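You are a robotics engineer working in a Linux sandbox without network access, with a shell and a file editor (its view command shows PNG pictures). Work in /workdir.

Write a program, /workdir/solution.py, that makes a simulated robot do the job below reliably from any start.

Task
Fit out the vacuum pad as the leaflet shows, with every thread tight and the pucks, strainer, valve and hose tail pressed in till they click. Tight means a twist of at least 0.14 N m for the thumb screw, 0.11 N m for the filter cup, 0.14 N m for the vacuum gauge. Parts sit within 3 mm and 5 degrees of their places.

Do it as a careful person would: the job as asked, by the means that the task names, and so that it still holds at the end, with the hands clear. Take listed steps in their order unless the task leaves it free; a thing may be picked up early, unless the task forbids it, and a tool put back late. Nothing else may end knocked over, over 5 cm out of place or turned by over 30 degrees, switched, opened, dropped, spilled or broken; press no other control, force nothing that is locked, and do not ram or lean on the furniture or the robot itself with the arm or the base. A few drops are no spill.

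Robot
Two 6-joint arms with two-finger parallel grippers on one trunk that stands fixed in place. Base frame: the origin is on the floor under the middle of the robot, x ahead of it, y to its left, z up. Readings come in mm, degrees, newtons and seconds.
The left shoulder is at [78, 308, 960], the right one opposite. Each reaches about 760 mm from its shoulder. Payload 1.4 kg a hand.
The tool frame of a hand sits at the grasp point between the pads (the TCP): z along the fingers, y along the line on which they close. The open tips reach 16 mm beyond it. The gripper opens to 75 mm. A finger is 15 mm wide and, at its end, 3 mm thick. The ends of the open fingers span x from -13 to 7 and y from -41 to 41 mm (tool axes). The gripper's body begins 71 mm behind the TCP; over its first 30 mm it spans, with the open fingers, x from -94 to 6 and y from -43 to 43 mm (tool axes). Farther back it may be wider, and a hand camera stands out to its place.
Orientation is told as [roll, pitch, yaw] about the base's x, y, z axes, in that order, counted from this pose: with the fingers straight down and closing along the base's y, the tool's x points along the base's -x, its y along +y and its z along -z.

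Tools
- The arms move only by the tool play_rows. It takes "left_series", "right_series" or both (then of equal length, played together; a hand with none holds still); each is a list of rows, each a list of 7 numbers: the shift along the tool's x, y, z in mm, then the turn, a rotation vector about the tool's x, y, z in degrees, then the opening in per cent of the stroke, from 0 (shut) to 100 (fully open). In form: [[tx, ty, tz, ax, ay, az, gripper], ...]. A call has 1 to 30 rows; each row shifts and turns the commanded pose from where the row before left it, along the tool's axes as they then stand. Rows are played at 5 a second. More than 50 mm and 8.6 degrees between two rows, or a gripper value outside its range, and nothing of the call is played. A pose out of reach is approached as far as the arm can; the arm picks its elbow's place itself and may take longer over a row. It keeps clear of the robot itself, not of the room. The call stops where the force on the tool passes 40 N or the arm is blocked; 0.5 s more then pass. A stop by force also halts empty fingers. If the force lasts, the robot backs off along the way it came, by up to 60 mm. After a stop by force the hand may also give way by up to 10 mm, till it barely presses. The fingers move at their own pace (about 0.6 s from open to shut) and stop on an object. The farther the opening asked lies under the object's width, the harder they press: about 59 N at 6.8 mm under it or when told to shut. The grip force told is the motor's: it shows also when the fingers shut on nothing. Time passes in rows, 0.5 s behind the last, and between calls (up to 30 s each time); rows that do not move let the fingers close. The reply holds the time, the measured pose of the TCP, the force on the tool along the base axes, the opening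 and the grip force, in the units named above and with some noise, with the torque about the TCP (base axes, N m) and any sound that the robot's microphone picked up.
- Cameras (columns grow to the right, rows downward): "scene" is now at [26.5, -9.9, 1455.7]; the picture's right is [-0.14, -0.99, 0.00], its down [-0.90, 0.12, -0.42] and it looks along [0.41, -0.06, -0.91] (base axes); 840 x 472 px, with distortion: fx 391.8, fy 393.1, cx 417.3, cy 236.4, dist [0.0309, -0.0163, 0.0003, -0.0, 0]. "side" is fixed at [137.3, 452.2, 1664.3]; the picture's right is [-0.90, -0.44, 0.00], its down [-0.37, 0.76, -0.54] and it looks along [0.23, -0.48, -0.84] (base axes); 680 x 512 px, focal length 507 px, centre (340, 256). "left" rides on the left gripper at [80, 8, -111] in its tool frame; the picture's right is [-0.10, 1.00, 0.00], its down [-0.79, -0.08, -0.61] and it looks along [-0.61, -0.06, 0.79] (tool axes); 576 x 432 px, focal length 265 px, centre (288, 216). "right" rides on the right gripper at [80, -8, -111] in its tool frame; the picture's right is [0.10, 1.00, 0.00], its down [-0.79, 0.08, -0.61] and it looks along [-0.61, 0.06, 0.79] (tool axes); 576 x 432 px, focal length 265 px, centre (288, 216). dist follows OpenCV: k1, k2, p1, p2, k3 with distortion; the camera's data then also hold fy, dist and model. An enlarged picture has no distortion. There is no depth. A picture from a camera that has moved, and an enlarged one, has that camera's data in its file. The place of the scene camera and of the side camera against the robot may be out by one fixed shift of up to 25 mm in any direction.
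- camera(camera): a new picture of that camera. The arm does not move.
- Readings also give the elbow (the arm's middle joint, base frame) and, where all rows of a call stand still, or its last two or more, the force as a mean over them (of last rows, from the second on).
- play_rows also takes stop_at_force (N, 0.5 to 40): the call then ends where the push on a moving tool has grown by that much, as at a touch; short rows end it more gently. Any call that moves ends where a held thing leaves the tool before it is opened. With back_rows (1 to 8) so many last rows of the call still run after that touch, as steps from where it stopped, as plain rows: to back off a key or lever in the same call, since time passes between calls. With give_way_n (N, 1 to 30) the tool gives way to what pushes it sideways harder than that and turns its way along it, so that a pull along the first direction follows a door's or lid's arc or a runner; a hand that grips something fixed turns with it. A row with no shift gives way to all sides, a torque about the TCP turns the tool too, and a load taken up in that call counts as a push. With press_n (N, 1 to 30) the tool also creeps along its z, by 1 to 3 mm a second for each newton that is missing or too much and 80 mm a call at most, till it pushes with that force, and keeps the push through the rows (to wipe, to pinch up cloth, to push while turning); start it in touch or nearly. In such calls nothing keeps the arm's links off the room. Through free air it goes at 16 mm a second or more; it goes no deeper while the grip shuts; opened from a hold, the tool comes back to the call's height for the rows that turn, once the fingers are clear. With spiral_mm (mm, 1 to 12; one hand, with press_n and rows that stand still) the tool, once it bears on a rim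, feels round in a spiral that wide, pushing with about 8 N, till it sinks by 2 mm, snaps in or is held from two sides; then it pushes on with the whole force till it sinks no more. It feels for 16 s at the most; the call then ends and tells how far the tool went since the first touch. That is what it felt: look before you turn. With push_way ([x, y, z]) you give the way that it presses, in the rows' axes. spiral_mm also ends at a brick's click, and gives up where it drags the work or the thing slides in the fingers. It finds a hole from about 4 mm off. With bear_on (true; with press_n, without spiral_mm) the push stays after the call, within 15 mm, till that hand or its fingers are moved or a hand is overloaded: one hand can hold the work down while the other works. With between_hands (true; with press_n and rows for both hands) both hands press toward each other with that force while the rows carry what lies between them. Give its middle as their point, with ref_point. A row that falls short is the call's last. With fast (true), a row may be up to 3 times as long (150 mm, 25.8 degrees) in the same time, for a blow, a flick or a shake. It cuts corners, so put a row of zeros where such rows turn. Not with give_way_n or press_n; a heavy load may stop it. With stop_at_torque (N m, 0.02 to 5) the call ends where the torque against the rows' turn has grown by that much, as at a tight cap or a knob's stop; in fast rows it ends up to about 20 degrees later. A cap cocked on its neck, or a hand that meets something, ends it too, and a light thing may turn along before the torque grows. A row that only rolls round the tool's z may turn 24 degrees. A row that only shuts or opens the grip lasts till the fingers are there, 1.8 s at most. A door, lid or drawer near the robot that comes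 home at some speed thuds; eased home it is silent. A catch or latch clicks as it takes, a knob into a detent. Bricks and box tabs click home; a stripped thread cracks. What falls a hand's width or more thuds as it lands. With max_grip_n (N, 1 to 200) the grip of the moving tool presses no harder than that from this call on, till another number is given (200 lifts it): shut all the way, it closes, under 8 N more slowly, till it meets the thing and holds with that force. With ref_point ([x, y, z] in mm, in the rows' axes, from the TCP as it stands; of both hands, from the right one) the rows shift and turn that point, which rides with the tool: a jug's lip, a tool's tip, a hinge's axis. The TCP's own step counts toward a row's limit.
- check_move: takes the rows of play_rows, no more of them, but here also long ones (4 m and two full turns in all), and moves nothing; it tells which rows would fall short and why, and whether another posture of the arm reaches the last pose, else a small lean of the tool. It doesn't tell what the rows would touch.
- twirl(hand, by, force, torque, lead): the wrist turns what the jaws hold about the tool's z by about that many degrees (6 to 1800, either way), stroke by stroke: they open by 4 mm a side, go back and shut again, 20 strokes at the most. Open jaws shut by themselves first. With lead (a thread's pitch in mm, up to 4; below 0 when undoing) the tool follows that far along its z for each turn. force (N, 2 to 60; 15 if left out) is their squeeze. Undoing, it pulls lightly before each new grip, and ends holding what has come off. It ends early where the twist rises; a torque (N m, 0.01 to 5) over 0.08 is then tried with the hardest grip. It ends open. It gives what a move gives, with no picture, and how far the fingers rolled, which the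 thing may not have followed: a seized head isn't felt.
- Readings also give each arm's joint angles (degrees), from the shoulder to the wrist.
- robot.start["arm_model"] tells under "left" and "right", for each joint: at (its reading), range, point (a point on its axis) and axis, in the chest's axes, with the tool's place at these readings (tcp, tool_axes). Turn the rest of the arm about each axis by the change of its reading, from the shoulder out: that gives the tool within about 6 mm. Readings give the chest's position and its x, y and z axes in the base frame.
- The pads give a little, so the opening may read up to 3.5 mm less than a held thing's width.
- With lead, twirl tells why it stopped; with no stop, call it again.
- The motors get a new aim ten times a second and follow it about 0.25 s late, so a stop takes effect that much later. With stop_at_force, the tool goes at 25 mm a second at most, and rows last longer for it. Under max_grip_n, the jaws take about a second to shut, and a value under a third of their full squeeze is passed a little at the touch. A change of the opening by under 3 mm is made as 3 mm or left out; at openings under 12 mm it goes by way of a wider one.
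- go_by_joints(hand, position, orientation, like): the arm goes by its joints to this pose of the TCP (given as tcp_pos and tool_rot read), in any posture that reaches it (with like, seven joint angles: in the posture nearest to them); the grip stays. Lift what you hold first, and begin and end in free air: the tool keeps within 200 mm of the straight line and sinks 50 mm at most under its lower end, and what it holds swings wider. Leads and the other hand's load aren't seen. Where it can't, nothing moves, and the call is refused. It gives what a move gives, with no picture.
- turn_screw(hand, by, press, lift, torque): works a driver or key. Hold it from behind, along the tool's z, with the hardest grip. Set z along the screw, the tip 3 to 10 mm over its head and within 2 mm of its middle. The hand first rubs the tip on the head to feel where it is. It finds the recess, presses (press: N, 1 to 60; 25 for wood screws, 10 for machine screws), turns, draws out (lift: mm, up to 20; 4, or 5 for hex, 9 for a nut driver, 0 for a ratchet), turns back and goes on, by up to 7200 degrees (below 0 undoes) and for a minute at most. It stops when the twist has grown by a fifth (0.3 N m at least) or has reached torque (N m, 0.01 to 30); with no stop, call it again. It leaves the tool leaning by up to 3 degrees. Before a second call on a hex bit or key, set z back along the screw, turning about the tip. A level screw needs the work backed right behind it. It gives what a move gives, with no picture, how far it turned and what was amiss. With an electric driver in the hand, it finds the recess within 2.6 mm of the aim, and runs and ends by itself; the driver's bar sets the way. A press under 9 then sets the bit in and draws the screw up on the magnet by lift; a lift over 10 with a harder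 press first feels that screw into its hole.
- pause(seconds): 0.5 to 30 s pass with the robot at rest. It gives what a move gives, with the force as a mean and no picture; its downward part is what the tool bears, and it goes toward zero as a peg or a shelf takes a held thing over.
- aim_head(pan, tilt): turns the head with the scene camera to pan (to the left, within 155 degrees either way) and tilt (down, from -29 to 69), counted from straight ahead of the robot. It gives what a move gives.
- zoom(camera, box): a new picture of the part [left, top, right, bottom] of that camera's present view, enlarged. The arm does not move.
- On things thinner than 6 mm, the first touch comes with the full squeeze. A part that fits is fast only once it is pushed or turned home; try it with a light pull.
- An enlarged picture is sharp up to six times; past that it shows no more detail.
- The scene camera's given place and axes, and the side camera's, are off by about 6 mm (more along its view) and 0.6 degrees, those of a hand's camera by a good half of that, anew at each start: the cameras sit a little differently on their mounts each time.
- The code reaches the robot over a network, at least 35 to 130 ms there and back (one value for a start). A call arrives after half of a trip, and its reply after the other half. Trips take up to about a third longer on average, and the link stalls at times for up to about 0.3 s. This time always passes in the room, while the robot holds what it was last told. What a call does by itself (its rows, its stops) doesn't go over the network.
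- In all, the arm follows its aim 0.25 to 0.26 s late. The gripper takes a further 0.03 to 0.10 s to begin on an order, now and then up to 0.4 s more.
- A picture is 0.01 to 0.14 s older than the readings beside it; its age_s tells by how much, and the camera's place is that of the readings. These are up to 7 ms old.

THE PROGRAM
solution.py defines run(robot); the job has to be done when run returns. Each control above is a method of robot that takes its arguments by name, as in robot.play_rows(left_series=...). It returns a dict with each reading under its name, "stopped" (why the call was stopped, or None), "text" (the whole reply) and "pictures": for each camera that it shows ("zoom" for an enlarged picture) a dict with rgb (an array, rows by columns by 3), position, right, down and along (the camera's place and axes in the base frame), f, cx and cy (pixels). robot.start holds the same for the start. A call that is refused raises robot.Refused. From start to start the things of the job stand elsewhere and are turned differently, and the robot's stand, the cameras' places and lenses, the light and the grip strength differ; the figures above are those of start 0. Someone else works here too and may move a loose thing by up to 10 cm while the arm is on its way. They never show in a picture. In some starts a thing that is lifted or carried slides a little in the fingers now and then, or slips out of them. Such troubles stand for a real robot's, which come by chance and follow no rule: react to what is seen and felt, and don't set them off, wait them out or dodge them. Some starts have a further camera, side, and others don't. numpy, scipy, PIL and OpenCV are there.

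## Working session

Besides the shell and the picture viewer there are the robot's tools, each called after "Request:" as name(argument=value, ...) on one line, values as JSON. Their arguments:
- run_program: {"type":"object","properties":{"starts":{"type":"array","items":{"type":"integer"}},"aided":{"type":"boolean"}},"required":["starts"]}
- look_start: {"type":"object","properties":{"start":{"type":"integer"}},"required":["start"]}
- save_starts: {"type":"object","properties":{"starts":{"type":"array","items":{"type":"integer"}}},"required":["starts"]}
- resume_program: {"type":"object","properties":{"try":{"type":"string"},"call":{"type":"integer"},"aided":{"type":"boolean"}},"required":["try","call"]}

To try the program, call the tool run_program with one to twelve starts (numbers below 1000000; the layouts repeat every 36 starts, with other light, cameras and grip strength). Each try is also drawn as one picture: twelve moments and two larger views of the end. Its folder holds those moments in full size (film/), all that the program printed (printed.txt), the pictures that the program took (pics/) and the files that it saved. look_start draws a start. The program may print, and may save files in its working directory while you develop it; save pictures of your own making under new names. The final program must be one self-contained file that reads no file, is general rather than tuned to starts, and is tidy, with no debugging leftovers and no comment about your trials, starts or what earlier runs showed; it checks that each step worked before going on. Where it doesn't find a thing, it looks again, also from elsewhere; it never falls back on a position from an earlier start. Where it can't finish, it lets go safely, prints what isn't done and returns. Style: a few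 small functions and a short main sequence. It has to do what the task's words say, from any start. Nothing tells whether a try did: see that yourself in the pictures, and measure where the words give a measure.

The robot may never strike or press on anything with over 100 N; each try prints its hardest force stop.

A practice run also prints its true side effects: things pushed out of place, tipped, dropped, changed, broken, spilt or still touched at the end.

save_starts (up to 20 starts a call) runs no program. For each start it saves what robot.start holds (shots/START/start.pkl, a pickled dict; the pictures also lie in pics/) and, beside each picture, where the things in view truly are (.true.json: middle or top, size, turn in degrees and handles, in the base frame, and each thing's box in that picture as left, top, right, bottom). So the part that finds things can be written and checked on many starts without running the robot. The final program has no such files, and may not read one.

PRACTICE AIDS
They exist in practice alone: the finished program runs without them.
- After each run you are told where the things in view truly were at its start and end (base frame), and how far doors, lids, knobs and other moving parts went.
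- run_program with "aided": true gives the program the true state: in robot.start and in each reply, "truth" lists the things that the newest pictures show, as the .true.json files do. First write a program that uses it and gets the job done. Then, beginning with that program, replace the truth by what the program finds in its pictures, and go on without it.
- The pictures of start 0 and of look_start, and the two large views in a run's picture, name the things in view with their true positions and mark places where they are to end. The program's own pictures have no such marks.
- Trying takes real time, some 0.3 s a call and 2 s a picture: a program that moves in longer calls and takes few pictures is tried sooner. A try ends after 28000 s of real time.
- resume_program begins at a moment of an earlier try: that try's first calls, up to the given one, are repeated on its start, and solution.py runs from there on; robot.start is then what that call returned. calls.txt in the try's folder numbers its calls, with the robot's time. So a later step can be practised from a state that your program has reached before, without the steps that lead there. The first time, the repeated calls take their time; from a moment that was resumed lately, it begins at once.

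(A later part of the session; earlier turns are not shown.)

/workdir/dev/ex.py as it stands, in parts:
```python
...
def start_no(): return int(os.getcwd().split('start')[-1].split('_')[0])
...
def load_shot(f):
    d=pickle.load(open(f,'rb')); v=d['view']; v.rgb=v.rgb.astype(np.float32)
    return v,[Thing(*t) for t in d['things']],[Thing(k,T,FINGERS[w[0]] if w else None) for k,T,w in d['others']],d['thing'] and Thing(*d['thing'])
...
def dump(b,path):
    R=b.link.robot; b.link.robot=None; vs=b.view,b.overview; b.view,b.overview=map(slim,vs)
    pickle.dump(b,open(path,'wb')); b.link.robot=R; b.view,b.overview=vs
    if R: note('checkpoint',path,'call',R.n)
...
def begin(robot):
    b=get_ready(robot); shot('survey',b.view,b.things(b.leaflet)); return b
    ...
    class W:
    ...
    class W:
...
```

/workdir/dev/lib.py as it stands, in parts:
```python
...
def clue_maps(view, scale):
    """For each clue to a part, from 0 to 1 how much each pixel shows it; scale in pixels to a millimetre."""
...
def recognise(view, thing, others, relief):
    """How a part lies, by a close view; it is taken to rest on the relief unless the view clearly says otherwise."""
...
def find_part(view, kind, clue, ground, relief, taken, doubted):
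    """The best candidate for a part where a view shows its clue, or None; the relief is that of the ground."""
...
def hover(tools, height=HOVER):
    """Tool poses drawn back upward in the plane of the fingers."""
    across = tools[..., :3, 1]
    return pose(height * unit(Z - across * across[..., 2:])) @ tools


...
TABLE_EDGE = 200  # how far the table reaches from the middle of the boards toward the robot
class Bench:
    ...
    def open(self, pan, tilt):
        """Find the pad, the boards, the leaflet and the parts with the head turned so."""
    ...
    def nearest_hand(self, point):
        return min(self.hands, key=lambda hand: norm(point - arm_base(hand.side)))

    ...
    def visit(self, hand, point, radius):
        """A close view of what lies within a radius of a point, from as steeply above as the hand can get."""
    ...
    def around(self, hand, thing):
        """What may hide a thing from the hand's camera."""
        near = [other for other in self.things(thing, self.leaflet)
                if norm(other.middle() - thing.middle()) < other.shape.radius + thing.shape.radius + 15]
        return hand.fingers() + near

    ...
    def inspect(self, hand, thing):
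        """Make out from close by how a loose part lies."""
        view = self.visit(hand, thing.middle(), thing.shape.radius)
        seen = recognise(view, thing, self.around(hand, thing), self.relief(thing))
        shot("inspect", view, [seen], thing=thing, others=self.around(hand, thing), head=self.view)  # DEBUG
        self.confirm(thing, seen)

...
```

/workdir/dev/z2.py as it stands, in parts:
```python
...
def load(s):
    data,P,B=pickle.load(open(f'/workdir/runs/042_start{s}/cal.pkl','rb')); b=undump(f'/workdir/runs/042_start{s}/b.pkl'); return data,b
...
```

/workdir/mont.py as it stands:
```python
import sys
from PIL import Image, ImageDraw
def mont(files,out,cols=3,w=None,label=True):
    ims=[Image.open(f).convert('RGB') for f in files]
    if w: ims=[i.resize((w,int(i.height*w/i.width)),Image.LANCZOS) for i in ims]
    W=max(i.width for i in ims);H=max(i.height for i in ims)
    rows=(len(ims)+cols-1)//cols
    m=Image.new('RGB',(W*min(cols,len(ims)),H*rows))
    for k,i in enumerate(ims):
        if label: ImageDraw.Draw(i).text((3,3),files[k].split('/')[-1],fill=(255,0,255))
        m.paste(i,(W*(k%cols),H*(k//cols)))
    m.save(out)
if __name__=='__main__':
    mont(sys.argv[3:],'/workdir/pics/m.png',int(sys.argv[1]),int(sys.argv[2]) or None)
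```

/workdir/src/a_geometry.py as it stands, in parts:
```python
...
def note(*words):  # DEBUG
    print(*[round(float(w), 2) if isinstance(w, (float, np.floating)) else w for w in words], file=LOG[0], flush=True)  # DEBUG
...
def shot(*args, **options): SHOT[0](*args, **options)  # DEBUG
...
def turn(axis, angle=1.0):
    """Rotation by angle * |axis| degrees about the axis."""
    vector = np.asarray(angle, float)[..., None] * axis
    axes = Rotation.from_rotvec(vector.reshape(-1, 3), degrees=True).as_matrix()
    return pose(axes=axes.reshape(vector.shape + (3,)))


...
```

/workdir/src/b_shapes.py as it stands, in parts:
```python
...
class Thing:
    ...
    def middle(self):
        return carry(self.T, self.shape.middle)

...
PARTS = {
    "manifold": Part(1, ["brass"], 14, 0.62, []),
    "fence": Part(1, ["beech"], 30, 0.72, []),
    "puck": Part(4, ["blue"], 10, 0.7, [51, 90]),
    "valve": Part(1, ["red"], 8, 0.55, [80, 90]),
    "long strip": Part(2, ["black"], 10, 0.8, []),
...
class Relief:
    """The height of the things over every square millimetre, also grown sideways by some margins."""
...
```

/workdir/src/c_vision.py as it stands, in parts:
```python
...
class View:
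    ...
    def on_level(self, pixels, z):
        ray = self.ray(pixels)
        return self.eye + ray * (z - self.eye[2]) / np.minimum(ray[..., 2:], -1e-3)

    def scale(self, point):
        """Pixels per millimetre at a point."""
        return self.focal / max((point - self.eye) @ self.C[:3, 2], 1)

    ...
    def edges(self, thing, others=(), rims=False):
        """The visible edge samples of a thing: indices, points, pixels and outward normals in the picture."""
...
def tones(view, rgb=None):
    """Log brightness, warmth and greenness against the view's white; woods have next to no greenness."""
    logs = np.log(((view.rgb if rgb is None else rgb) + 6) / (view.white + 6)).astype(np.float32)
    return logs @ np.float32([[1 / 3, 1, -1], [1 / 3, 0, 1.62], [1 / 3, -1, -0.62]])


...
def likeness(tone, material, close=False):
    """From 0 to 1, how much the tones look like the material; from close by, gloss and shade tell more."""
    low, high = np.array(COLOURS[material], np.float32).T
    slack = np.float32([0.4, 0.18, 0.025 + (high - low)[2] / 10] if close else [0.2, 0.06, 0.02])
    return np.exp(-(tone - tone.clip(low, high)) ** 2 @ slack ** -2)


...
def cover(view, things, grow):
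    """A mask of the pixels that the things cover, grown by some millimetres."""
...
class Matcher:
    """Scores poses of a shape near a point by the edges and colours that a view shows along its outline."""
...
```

```bash
cd /workdir; ls runs/*/sh/*inspect.pkl | wc -l; ls runs/*/sh/*hover.pkl | wc -l; cat > solution.py <<'E'
import sys; sys.path.insert(0,'/workdir/dev')
from ex import *
def maps_of(b,view):
    ground=[b.pad,*b.boards]; relief=Relief(ground+b.fitted,b.table)
    points=view.on_level(np.mgrid[:view.size[0],:view.size[1]].T,b.table+5)-b.centre
    free=(points[...,0]>5-TABLE_EDGE)&(points[...,0]<330)&(abs(points[...,1])<560)
    free&=~cover(view,[b.leaflet],5)&(cv2.erode(view.rgb.max(2),np.ones((9,9)))>0)
    maps=clue_maps(view,view.scale(view.on_level(view.size/2,b.table))); maps['whiter']*=~cover(view,[Thing('plate',b.pad.T)],2)
    return ground,relief,free,maps
@safe
def run(robot):
    b=begin(robot); dump(b,'/workdir/dev/ck/e%d.pkl'%start_no()); view=b.view
    ground,relief,free,maps=maps_of(b,view)
    for kind in ('long strip','short strip','gauge','cartridge','cup','screw'):
        taken=list(b.loose)
        for n in range(2):
            raw=sum(maps[n] for n in PARTS[kind].clues)
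            t=find_part(view,kind,raw*(free&~cover(view,taken,2)),ground,relief,taken,[])
            if t is None: break
            taken.append(t); hand=b.nearest_hand(t.middle())
            try: v=b.visit(hand,t.middle(),t.shape.radius)
            except Trouble: continue
            seen=recognise(v,t,b.around(hand,t),b.relief())
            shot('phantom',v,[seen],thing=t,others=b.around(hand,t)); note('PH',kind,t.quality,raw[cover(view,[t],0)].mean(),t.middle()-b.pad.T[:3,3],'close',seen.quality,seen.shown/seen.shape.radius)
E
```

```text
824
773
```

Request:
run_program(starts=[38,36,37,34], aided=true)

```text
start 38: the program ran to its end; ended at 175 s after 120 calls; force stops 0; side effects: none; picture: runs/073_start38/film.png
truly, at the start (base frame, mm): vacuum pad middle [471.0, -39.0, 758.0], turned -87.0 degrees; long seal strip middle [501.0, 367.0, 757.0], turned 104.0 degrees; long seal strip middle [493.0, 285.0, 764.0], turned 93.0 degrees; short seal strip middle [427.0, 195.0, 764.0], turned -1.0 degrees; short seal strip middle [510.0, 198.0, 764.0], turned -90.0 degrees; wooden fence middle [296.0, 325.0, 764.0], turned 83.0 degrees; manifold block middle [501.0, -380.0, 778.0], turned -180.0 degrees; filter cartridge middle [479.0, -223.0, 770.0], turned 38.0 degrees; thumb screw middle [370.0, -350.0, 767.0], turned -90.0 degrees; thumb screw middle [397.0, -480.0, 748.0], turned -106.0 degrees; bronze strainer middle [370.0, -295.0, 758.0], turned -90.0 degrees; support puck middle [383.0, 358.0, 757.0], turned 120.0 degrees; support puck middle [389.0, 417.0, 748.0], turned -27.0 degrees; support puck middle [328.0, 168.0, 748.0], turned -97.0 degrees; support puck middle [370.0, 165.0, 757.0], turned -90.0 degrees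; filter cup middle [522.0, -240.0, 778.0], turned -90.0 degrees
truly, at the end (base frame, mm): vacuum pad middle [471.0, -39.0, 758.0], turned -87.0 degrees; long seal strip middle [501.0, 367.0, 757.0], turned 104.0 degrees; long seal strip middle [493.0, 285.0, 764.0], turned 93.0 degrees; short seal strip middle [427.0, 195.0, 764.0], turned -1.0 degrees; short seal strip middle [510.0, 198.0, 764.0], turned -90.0 degrees; wooden fence middle [296.0, 325.0, 764.0], turned 83.0 degrees; manifold block middle [501.0, -380.0, 778.0], turned -180.0 degrees; filter cartridge middle [479.0, -223.0, 770.0], turned 38.0 degrees; thumb screw middle [370.0, -350.0, 767.0], turned -90.0 degrees; thumb screw middle [397.0, -480.0, 748.0], turned -106.0 degrees; bronze strainer middle [370.0, -295.0, 758.0], turned -90.0 degrees; support puck middle [383.0, 358.0, 757.0], turned 120.0 degrees; support puck middle [389.0, 417.0, 748.0], turned -27.0 degrees; support puck middle [328.0, 168.0, 748.0], turned -97.0 degrees; support puck middle [370.0, 165.0, 757.0], turned -90.0 degrees; filter cup middle [522.0, -240.0, 778.0], turned -90.0 degrees
cpu 55

start 36: the program ran to its end; ended at 186 s after 126 calls; force stops 0; side effects: none; picture: runs/073_start36/film.png
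truly, at the start (base frame, mm): vacuum pad middle [489.0, -85.0, 758.0], turned -89.0 degrees; long seal strip middle [510.0, 280.0, 764.0], turned -90.0 degrees; long seal strip middle [510.0, 236.0, 764.0], turned -90.0 degrees; short seal strip middle [510.0, 192.0, 764.0], turned -90.0 degrees; short seal strip middle [510.0, 148.0, 764.0], turned -90.0 degrees; wooden fence middle [510.0, 100.0, 770.0], turned 0.0 degrees; manifold block middle [566.0, -417.0, 778.0], turned -113.0 degrees; filter cartridge middle [479.0, -241.0, 752.0], turned -74.0 degrees; thumb screw middle [370.0, -400.0, 767.0], turned -90.0 degrees; thumb screw middle [351.0, -518.0, 748.0], turned -82.0 degrees; bronze strainer middle [353.0, -214.0, 748.0], turned -6.0 degrees; support puck middle [349.0, 369.0, 748.0], turned 54.0 degrees; support puck middle [370.0, 215.0, 757.0], turned -90.0 degrees; support puck middle [328.0, 183.0, 748.0], turned 171.0 degrees; support puck middle [370.0, 115.0, 757.0], turned -90.0 degrees; filter cup middle [423.0, -342.0, 778.0], turned 87.0 degrees
truly, at the end (base frame, mm): vacuum pad middle [489.0, -85.0, 758.0], turned -89.0 degrees; long seal strip middle [510.0, 280.0, 764.0], turned -90.0 degrees; long seal strip middle [510.0, 236.0, 764.0], turned -90.0 degrees; short seal strip middle [510.0, 192.0, 764.0], turned -90.0 degrees; short seal strip middle [510.0, 148.0, 764.0], turned -90.0 degrees; wooden fence middle [510.0, 100.0, 770.0], turned 0.0 degrees; manifold block middle [566.0, -417.0, 778.0], turned -113.0 degrees; filter cartridge middle [479.0, -241.0, 752.0], turned -74.0 degrees; thumb screw middle [370.0, -400.0, 767.0], turned -90.0 degrees; thumb screw middle [351.0, -518.0, 748.0], turned -82.0 degrees;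 bronze strainer middle [353.0, -214.0, 748.0], turned -6.0 degrees; support puck middle [349.0, 369.0, 748.0], turned 54.0 degrees; support puck middle [370.0, 215.0, 757.0], turned -90.0 degrees; support puck middle [328.0, 183.0, 748.0], turned 171.0 degrees; support puck middle [370.0, 115.0, 757.0], turned -90.0 degrees; filter cup middle [423.0, -342.0, 778.0], turned 87.0 degrees
cpu 61

start 37: the program ran to its end; ended at 194 s after 125 calls; force stops 0; side effects: none; picture: runs/073_start37/film.png
truly, at the start (base frame, mm): vacuum pad middle [530.0, 110.0, 758.0], turned -90.0 degrees; long seal strip middle [560.0, 480.0, 764.0], turned -90.0 degrees; long seal strip middle [560.0, 436.0, 764.0], turned -90.0 degrees; short seal strip middle [503.0, 408.0, 764.0], turned -94.0 degrees; short seal strip middle [428.0, 266.0, 746.0], turned 92.0 degrees; wooden fence middle [560.0, 300.0, 770.0], turned 0.0 degrees; manifold block middle [560.0, -211.0, 778.0], turned -90.0 degrees; filter cartridge middle [453.0, -142.0, 770.0], turned 97.0 degrees; thumb screw middle [420.0, -200.0, 767.0], turned -90.0 degrees; thumb screw middle [504.0, -321.0, 748.0], turned -82.0 degrees; bronze strainer middle [420.0, -145.0, 758.0], turned -90.0 degrees; support puck middle [397.0, 529.0, 748.0], turned -126.0 degrees; support puck middle [420.0, 465.0, 757.0], turned -179.0 degrees; support puck middle [353.0, 455.0, 748.0], turned 41.0 degrees; support puck middle [569.0, 533.0, 748.0], turned 101.0 degrees; filter cup middle [542.0, -112.0, 778.0], turned 75.0 degrees
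truly, at the end (base frame, mm): vacuum pad middle [530.0, 110.0, 758.0], turned -90.0 degrees; long seal strip middle [560.0, 480.0, 764.0], turned -90.0 degrees; long seal strip middle [560.0, 436.0, 764.0], turned -90.0 degrees; short seal strip middle [503.0, 408.0, 764.0], turned -94.0 degrees; short seal strip middle [428.0, 266.0, 746.0], turned 92.0 degrees; wooden fence middle [560.0, 300.0, 770.0], turned 0.0 degrees; manifold block middle [560.0, -211.0, 778.0], turned -90.0 degrees; filter cartridge middle [453.0, -142.0, 770.0], turned 97.0 degrees; thumb screw middle [420.0, -200.0, 767.0], turned -90.0 degrees; thumb screw middle [504.0, -321.0, 748.0], turned -82.0 degrees; bronze strainer middle [420.0, -145.0, 758.0], turned -90.0 degrees; support puck middle [397.0, 529.0, 748.0], turned -126.0 degrees; support puck middle [420.0, 465.0, 757.0], turned -179.0 degrees; support puck middle [353.0, 455.0, 748.0], turned 41.0 degrees; support puck middle [569.0, 533.0, 748.0], turned 101.0 degrees; filter cup middle [542.0, -112.0, 778.0], turned 75.0 degrees
cpu 70

start 34: the program ran to its end; ended at 179 s after 120 calls; force stops 0; side effects: none; picture: runs/073_start34/film.png
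truly, at the start (base frame, mm): vacuum pad middle [438.0, -90.0, 758.0], turned -93.0 degrees; long seal strip middle [460.0, 280.0, 764.0], turned -90.0 degrees; long seal strip middle [460.0, 236.0, 764.0], turned -90.0 degrees; short seal strip middle [460.0, 192.0, 764.0], turned -90.0 degrees; short seal strip middle [460.0, 148.0, 764.0], turned -90.0 degrees; wooden fence middle [460.0, 100.0, 770.0], turned 0.0 degrees; manifold block middle [466.0, -457.0, 778.0], turned 142.0 degrees; filter cartridge middle [457.0, -336.0, 770.0], turned 128.0 degrees; thumb screw middle [320.0, -400.0, 767.0], turned -90.0 degrees; thumb screw middle [293.0, -530.0, 748.0], turned -99.0 degrees; bronze strainer middle [320.0, -345.0, 758.0], turned -90.0 degrees; support puck middle [418.0, 332.0, 748.0], turned 128.0 degrees; support puck middle [302.0, 342.0, 748.0], turned 64.0 degrees; support puck middle [258.0, 166.0, 748.0], turned -119.0 degrees; support puck middle [277.0, 128.0, 748.0], turned -161.0 degrees; filter cup middle [472.0, -290.0, 778.0], turned -90.0 degrees
truly, at the end (base frame, mm): vacuum pad middle [438.0, -90.0, 758.0], turned -93.0 degrees; long seal strip middle [460.0, 280.0, 764.0], turned -90.0 degrees; long seal strip middle [460.0, 236.0, 764.0], turned -90.0 degrees; short seal strip middle [460.0, 192.0, 764.0], turned -90.0 degrees; short seal strip middle [460.0, 148.0, 764.0], turned -90.0 degrees; wooden fence middle [460.0, 100.0, 770.0], turned 0.0 degrees; manifold block middle [466.0, -457.0, 778.0], turned 142.0 degrees; filter cartridge middle [457.0, -336.0, 770.0], turned 128.0 degrees; thumb screw middle [320.0, -400.0, 767.0], turned -90.0 degrees; thumb screw middle [293.0, -530.0, 748.0], turned -99.0 degrees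; bronze strainer middle [320.0, -345.0, 758.0], turned -90.0 degrees; support puck middle [418.0, 332.0, 748.0], turned 128.0 degrees; support puck middle [302.0, 342.0, 748.0], turned 64.0 degrees; support puck middle [258.0, 166.0, 748.0], turned -119.0 degrees; support puck middle [277.0, 128.0, 748.0], turned -161.0 degrees; filter cup middle [472.0, -290.0, 778.0], turned -90.0 degrees
solution.py:24: RuntimeWarning: Mean of empty slice.
  shot('phantom',v,[seen],thing=t,others=b.around(hand,t)); note('PH',kind,t.quality,raw[cover(view,[t],0)].mean(),t.middle()-b.pad.T[:3,3],'close',seen.quality,seen.shown/seen.shape.radius)
  ret = ret.dtype.type(ret / rcount)
cpu 53
```

```bash
cd /workdir; cp dev/final_071.py solution.py; grep -h "^PH" runs/073_*/log.txt; python3 mont.py 6 266 $(ls runs/073_*/sh/*phantom.jpg | head -48)
```

```text
PH long strip 0.82 0.38 [  3.8  87.8 -31. ] close 0.6 3.85
PH long strip 0.59 0.75 [410.8 349.7 -31. ] close 0.39 7.47
PH short strip 0.79 0.39 [-20.3  89.1 -31. ] close 0.77 1.91
PH short strip 0.49 0.45 [240.1 274.7 -31.3] close 0.49 6.3
PH gauge 0.42 0.36 [-80.4 115.2   1.9] close 0.45 9.66
PH gauge 0.33 0.3 [  9.3  89.3 -15.8] close 0.45 8.91
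PH cartridge 0.45 nan [-179.4  528.4  -25. ] close 0.38 7.17
PH cartridge 0.45 nan [-179.4  528.4  -25. ] close 0.36 7.92
PH cup 0.58 0.29 [-14.1 110.1  -7.5] close 0.49 13.59
PH cup 0.56 0.31 [ 68.8 104.9 -13.5] close 0.47 9.95
PH screw 0.41 0.25 [ 45.2  76.8 -14.1] close 0.51 4.5
PH screw 0.39 0.36 [-134.3  202.8  -25.9] close 0.8 0.55
PH long strip 0.64 0.42 [ -46.2 -219.6  -30.9] close 0.44 1.94
PH long strip 0.63 0.38 [-131.1  197.   -31.1] close 0.45 2.08
PH short strip 0.74 0.45 [ -74.2 -219.6  -31. ] close 0.47 2.21
PH short strip 0.63 0.44 [-131.3  165.4  -31. ] close 0.51 3.56
PH gauge 0.46 0.3 [-68.7  93.    3.8] close 0.45 13.36
PH gauge 0.37 0.35 [ 79.2  89.9 -15.8] close 0.33 13.4
PH cartridge 0.57 0.03 [-128.2  124.    -9.9] close 0.66 3.89
PH cartridge 0.5 0.34 [216.6 274.1 -28.3] close 0.52 7.18
PH cup 0.5 0.3 [ 80.2 109.2  -1.7] close 0.47 14.3
PH cup 0.47 0.2 [-93.1  92.1  -1.7] close 0.34 14.14
PH screw 0.41 0.24 [ 92.8  79.7 -28.6] close 0.55 1.39
PH screw 0.37 0.42 [-146.3  185.5  -19.9] close 0.31 3.74
PH long strip 0.4 0.25 [ -19.  -213.5  -13.1] close 0.51 5.94
PH long strip 0.4 0.26 [-241.1  247.9  -31.4] close 0.45 6.43
PH short strip 0.41 0.27 [ -55.2 -213.6  -13. ] close 0.34 5.37
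PH short strip 0.35 0.17 [  64.4 -214.3  -12.7] close 0.45 6.44
PH gauge 0.35 0.32 [ -80.5 -228.8  -16.1] close 0.36 3.82
PH gauge 0.22 0.12 [  28.8 -205.2    2.1] close 0.48 13.33
PH cartridge 0.58 0.47 [ -9.9 297.3 -10.1] close 0.74 7.92
PH cartridge 0.55 0.16 [ -74.9 -225.4   -9.6] close 0.51 8.32
PH cup 0.39 0.41 [   3.2 -230.5   -1.5] close 0.53 13.56
PH cup 0.43 0.56 [ 115.9 -229.8   -1.2] close 0.68 12.78
PH screw 0.26 0.06 [ -95.6 -173.5  -26.2] close 0.48 4.62
PH screw 0.23 0.13 [-103.  -170.8  -29. ] close 0.49 2.99
PH long strip 0.84 0.38 [-25.4  86.  -30.9] close 0.64 4.27
PH long strip 0.55 0.29 [-106.6  -68.6  -25.1] close 0.66 4.04
PH short strip 0.79 0.39 [ 16.6  88.2 -30.9] close 0.79 4.32
PH short strip 0.5 0.81 [-171.9  321.1  -30.7] close 0.51 4.3
PH gauge 0.36 0.34 [ 78.9  90.4 -16.2] close 0.53 3.86
PH gauge 0.37 0.26 [-3.8 94.1 11.8] close 0.33 9.24
PH cup 0.45 0.23 [ 62.6 112.4  -1.2] close 0.6 13.17
PH cup 0.41 0.18 [-68.5 106.9 -13.2] close 0.58 12.63
PH screw 0.42 0.35 [-118.5  152.7  -25.8] close 0.5 6.88
PH screw 0.38 0.3 [ 174.8 -340.3  -29.2] close 0.48 1.75
```

View /workdir/pics/m.png

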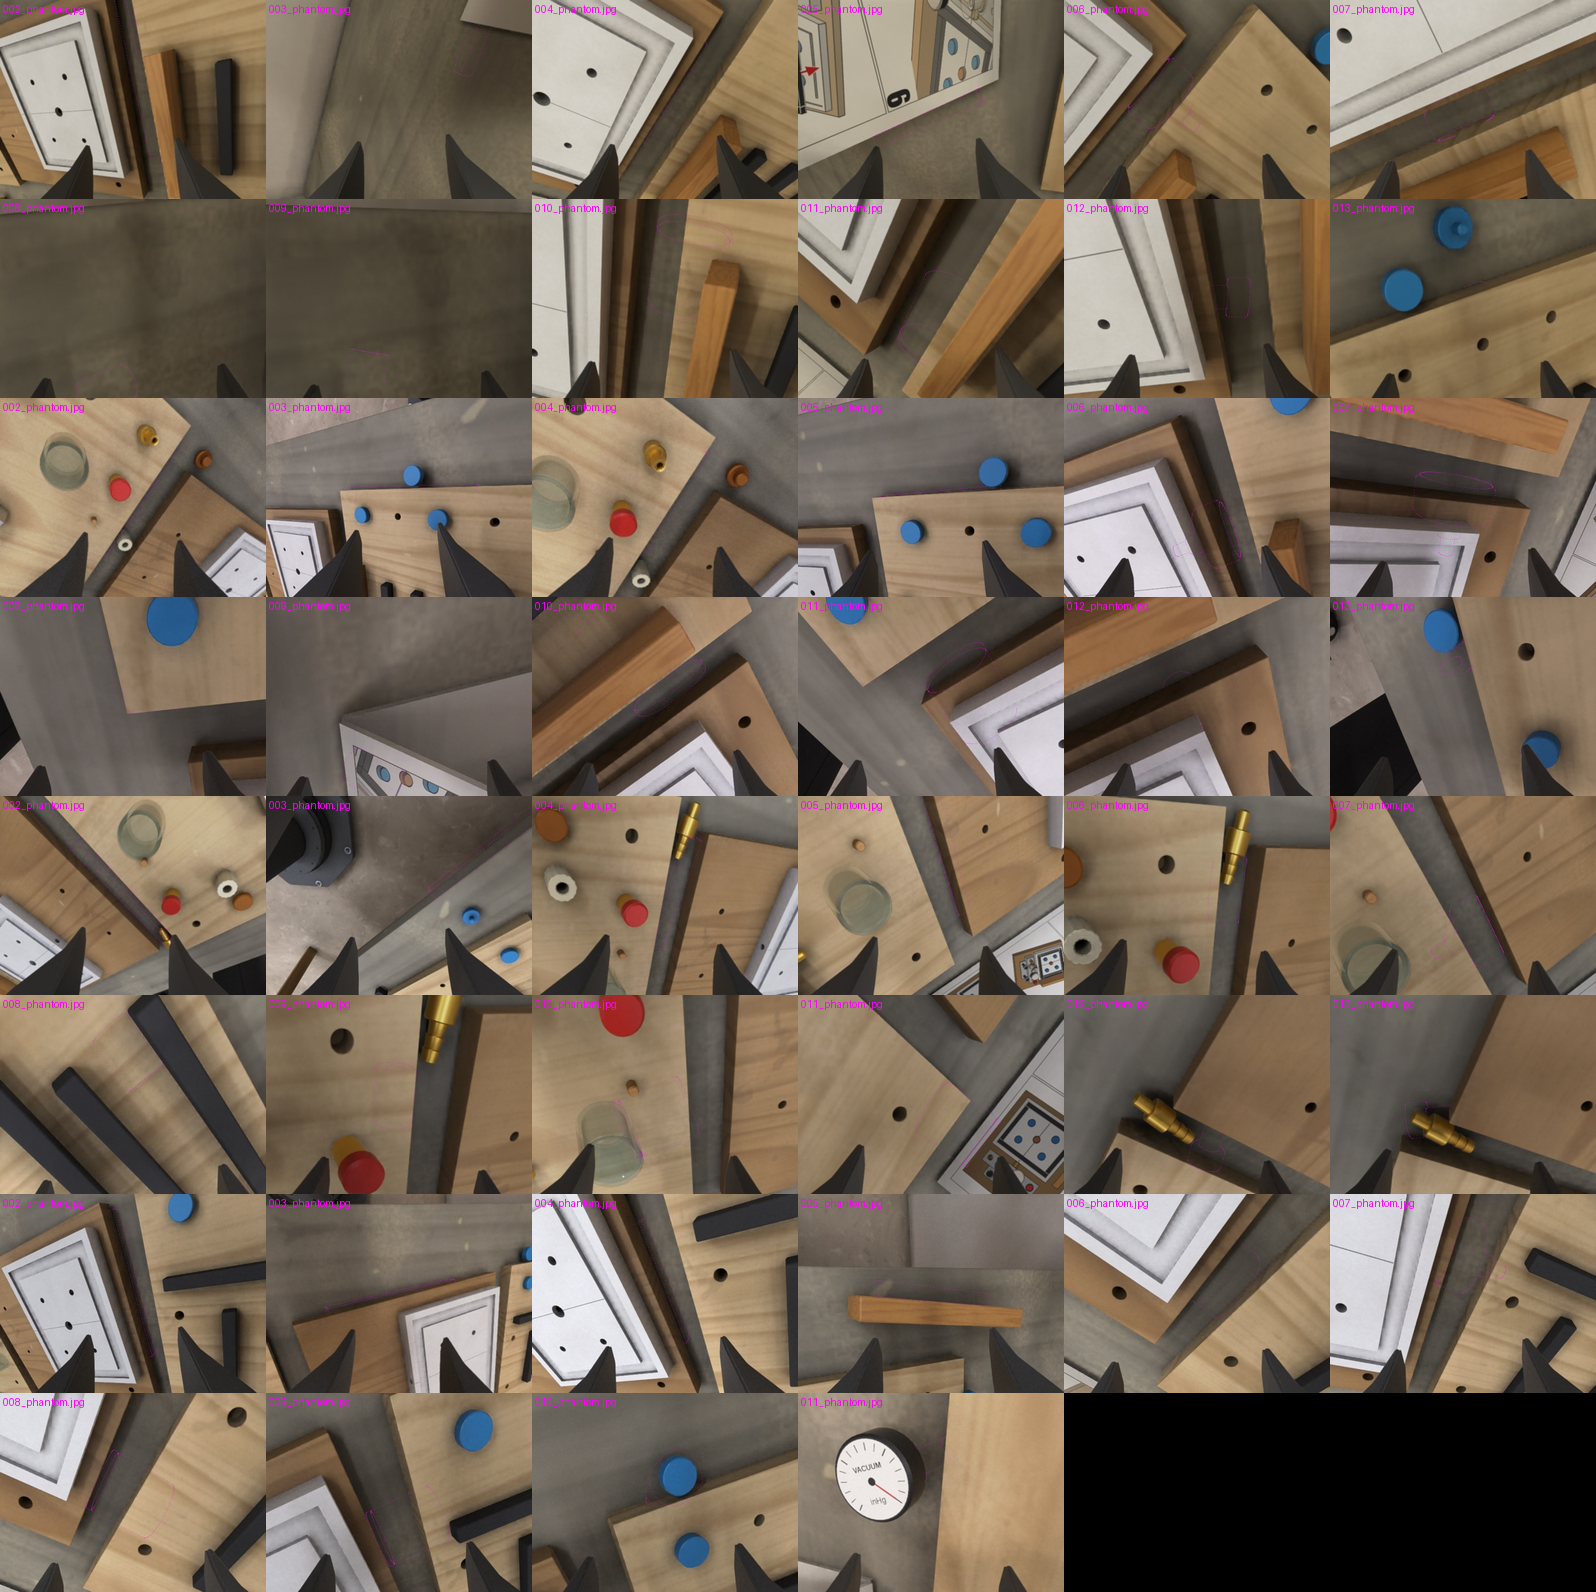

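```bash
cd /workdir/dev; cat > ph3.py <<'E'
from ex import *
import glob,sys
def feats(f):
    v,things,others,_=load_shot(f); t=things[0]
    m=Matcher(v,t.shape,t.middle(),4)
    index,_,pixels,normals,weights=m.view.edges(t,others,True)
    u,w=np.clip(np.rint(pixels).astype(int),0,m.answers.shape[2]-1).T
    way=np.rint(np.arctan2(normals[:,1],normals[:,0])/np.pi*8).astype(int)%16
    a=m.answers[np.searchsorted(m.materials,t.shape.material[index]),way,w,u]+0.45
    if not len(a): return None
    D=turn(Z,np.arange(0,180,15))[:,:2,0]; W=weights*(D@normals.T)**4
    qd=(W@a)/np.maximum(W.sum(1),1e-6); qd2=(W@a+0.45*2)/(W.sum(1)+2)
    mask=cover(v,[t],0)&~cover(v,[o for o in others if o.kind=='finger'],1)
    tone=tones(v)[mask]; fill=np.max([likeness(tone,x,False) for x in m.materials],0).mean() if len(tone) else 0
    return f,t.kind,(weights@a)/weights.sum(),weights.sum()/t.shape.radius,qd.min(),qd2.min(),W.sum(1).min(),fill
fs=sorted(glob.glob('../runs/073*/sh/*phantom.pkl'))+sorted(glob.glob('../runs/*/sh/*inspect.pkl'))+sorted(glob.glob('../runs/*/sh/*hover.pkl'))
k=int(sys.argv[1]); out=[]
for f in fs[k::2]:
    try: r=feats(f)
    except Exception as e: print(f,repr(e)); continue
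    if r: out.append(r)
pickle.dump(out,open('ph3_%d.pkl'%k,'wb'))
E
export OMP_NUM_THREADS=1; (timeout 560 python3 ph3.py 0 > ph_a.txt 2>&1 &) ; timeout 560 python3 ph3.py 1 | tail -3; sleep 8; tail -3 ph_a.txt; cat > ph4.py <<'E'
import pickle,numpy as np
np.set_printoptions(precision=2,suppress=True,linewidth=220)
R=pickle.load(open('ph3_0.pkl','rb'))+pickle.load(open('ph3_1.pkl','rb'))
for kind in dict.fromkeys(r[1] for r in R):
    for lab in 'inspect','hover','phantom':
        A=np.array([r[2:] for r in R if r[1]==kind and lab in r[0]])
        if len(A): print('%-11s %-7s %3d'%(kind,lab,len(A)),*[n+str(np.percentile(A[:,k],[0,3,10,50] if lab!='phantom' else [0,50,90,100])) for n,k in (('q',0),('sh',1),('qd',3),('fill',5))])
E
python3 ph4.py
```

```text
long strip  inspect 216 q[0.42 0.56 0.68 0.85] sh[1.66 4.27 4.48 6.25] qd[0.18 0.27 0.46 0.75] fill[0.29 0.39 0.52 0.88]
long strip  hover   205 q[0.23 0.48 0.7  0.83] sh[3.07 4.41 4.44 6.49] qd[0.15 0.24 0.42 0.56] fill[0.11 0.54 0.68 0.92]
long strip  phantom   8 q[0.39 0.48 0.64 0.66] sh[1.94 4.16 6.74 7.47] qd[0.15 0.25 0.35 0.39] fill[0.07 0.37 0.54 0.63]
short strip inspect  96 q[0.78 0.79 0.82 0.87] sh[4.07 4.38 5.09 6.51] qd[0.61 0.68 0.72 0.78] fill[0.59 0.77 0.89 0.95]
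short strip hover    95 q[0.07 0.68 0.81 0.86] sh[3.43 4.29 4.48 6.25] qd[0.06 0.52 0.64 0.79] fill[0.   0.75 0.89 0.96]
short strip phantom   8 q[0.34 0.5  0.78 0.78] sh[1.91 4.31 6.34 6.44] qd[0.17 0.24 0.31 0.35] fill[0.05 0.15 0.42 0.44]
gauge       inspect  32 q[0.49 0.49 0.53 0.62] sh[10.49 11.65 12.78 18.04] qd[0.1  0.1  0.5  0.59] fill[0.21 0.28 0.72 0.91]
gauge       hover    28 q[0.24 0.31 0.41 0.65] sh[ 6.41  9.29 13.13 18.51] qd[0.11 0.14 0.36 0.61] fill[0.16 0.22 0.82 0.92]
gauge       phantom   8 q[0.33 0.45 0.5  0.53] sh[ 3.82  9.44 13.38 13.41] qd[0.13 0.18 0.28 0.31] fill[0.15 0.37 0.58 0.6 ]
cartridge   inspect  32 q[0.57 0.62 0.66 0.81] sh[ 3.74  4.25  5.72 10.37] qd[0.46 0.55 0.58 0.76] fill[0.43 0.5  0.76 0.94]
cartridge   hover    33 q[0.46 0.47 0.52 0.77] sh[ 5.66  5.66  8.62 10.37] qd[0.42 0.44 0.49 0.71] fill[0.53 0.54 0.55 0.89]
cartridge   phantom   6 q[0.35 0.51 0.7  0.74] sh[3.89 7.55 8.12 8.32] qd[0.32 0.45 0.56 0.64] fill[0.29 0.82 1.   1.  ]
cup         inspect  38 q[0.33 0.43 0.55 0.71] sh[ 7.43 12.98 14.1  22.15] qd[0.27 0.3  0.41 0.67] fill[0.34 0.88 0.9  0.99]
cup         hover    40 q[0.39 0.45 0.48 0.69] sh[13.96 14.34 14.4  26.08] qd[0.27 0.28 0.35 0.65] fill[0.77 0.8  0.86 0.98]
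cup         phantom   8 q[0.34 0.51 0.62 0.67] sh[ 9.98 13.36 14.19 14.3 ] qd[0.26 0.37 0.45 0.48] fill[0.08 0.77 0.85 0.91]
screw       inspect  84 q[0.26 0.38 0.57 0.71] sh[0.58 4.97 6.   6.72] qd[0.26 0.32 0.48 0.66] fill[0.34 0.61 0.68 0.92]
screw       hover    69 q[0.28 0.54 0.62 0.72] sh[6.02 6.06 6.09 6.7 ] qd[0.15 0.4  0.56 0.66] fill[0.25 0.69 0.81 0.94]
screw       phantom   8 q[0.31 0.49 0.62 0.79] sh[0.54 3.36 5.3  6.89] qd[0.27 0.41 0.45 0.48] fill[0.1  0.37 0.7  0.72]
manifold    inspect  49 q[0.73 0.74 0.77 0.81] sh[11.6  11.91 12.29 14.13] qd[0.68 0.69 0.71 0.78] fill[0.75 0.75 0.82 0.89]
manifold    hover    47 q[0.68 0.7  0.72 0.78] sh[10.43 10.69 11.45 11.96] qd[0.59 0.6  0.62 0.7 ] fill[0.52 0.59 0.76 0.89]
puck        inspect 123 q[0.31 0.7  0.75 0.81] sh[6.44 7.5  7.98 9.67] qd[0.26 0.64 0.69 0.76] fill[0.   0.74 0.84 0.93]
puck        hover   115 q[0.31 0.69 0.73 0.81] sh[7.57 8.15 8.92 9.81] qd[0.17 0.63 0.69 0.77] fill[0.23 0.84 0.85 0.95]
strainer    inspect  43 q[0.3  0.65 0.76 0.82] sh[5.95 6.64 8.01 9.57] qd[0.2  0.61 0.71 0.79] fill[0.   0.79 0.85 0.9 ]
strainer    hover    41 q[0.53 0.56 0.8  0.86] sh[8.1  8.37 9.81 9.88] qd[0.49 0.52 0.73 0.82] fill[0.65 0.7  0.93 0.94]
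fence       inspect  22 q[0.77 0.77 0.79 0.85] sh[4.73 4.74 5.28 6.69] qd[0.47 0.56 0.7  0.76] fill[0.65 0.67 0.81 0.9 ]
fence       hover    29 q[0.54 0.56 0.59 0.74] sh[5.28 5.3  5.33 5.73] qd[0.2  0.32 0.38 0.56] fill[0.85 0.92 0.94 0.98]
valve       inspect  26 q[0.71 0.73 0.74 0.81] sh[6.17 6.7  7.11 7.31] qd[0.65 0.66 0.7  0.75] fill[0.73 0.78 0.85 0.86]
valve       hover    27 q[0.51 0.6  0.69 0.79] sh[6.1  6.64 7.15 7.48] qd[0.48 0.53 0.62 0.71] fill[0.73 0.81 0.86 0.88]
hose tail   inspect  63 q[0.55 0.59 0.64 0.71] sh[4.5  4.76 5.92 6.47] qd[0.41 0.44 0.5  0.62] fill[0.6  0.66 0.71 0.83]
hose tail   hover    44 q[0.33 0.49 0.56 0.72] sh[6.22 6.43 6.49 6.79] qd[0.3  0.45 0.48 0.66] fill[0.39 0.63 0.66 0.82]
```

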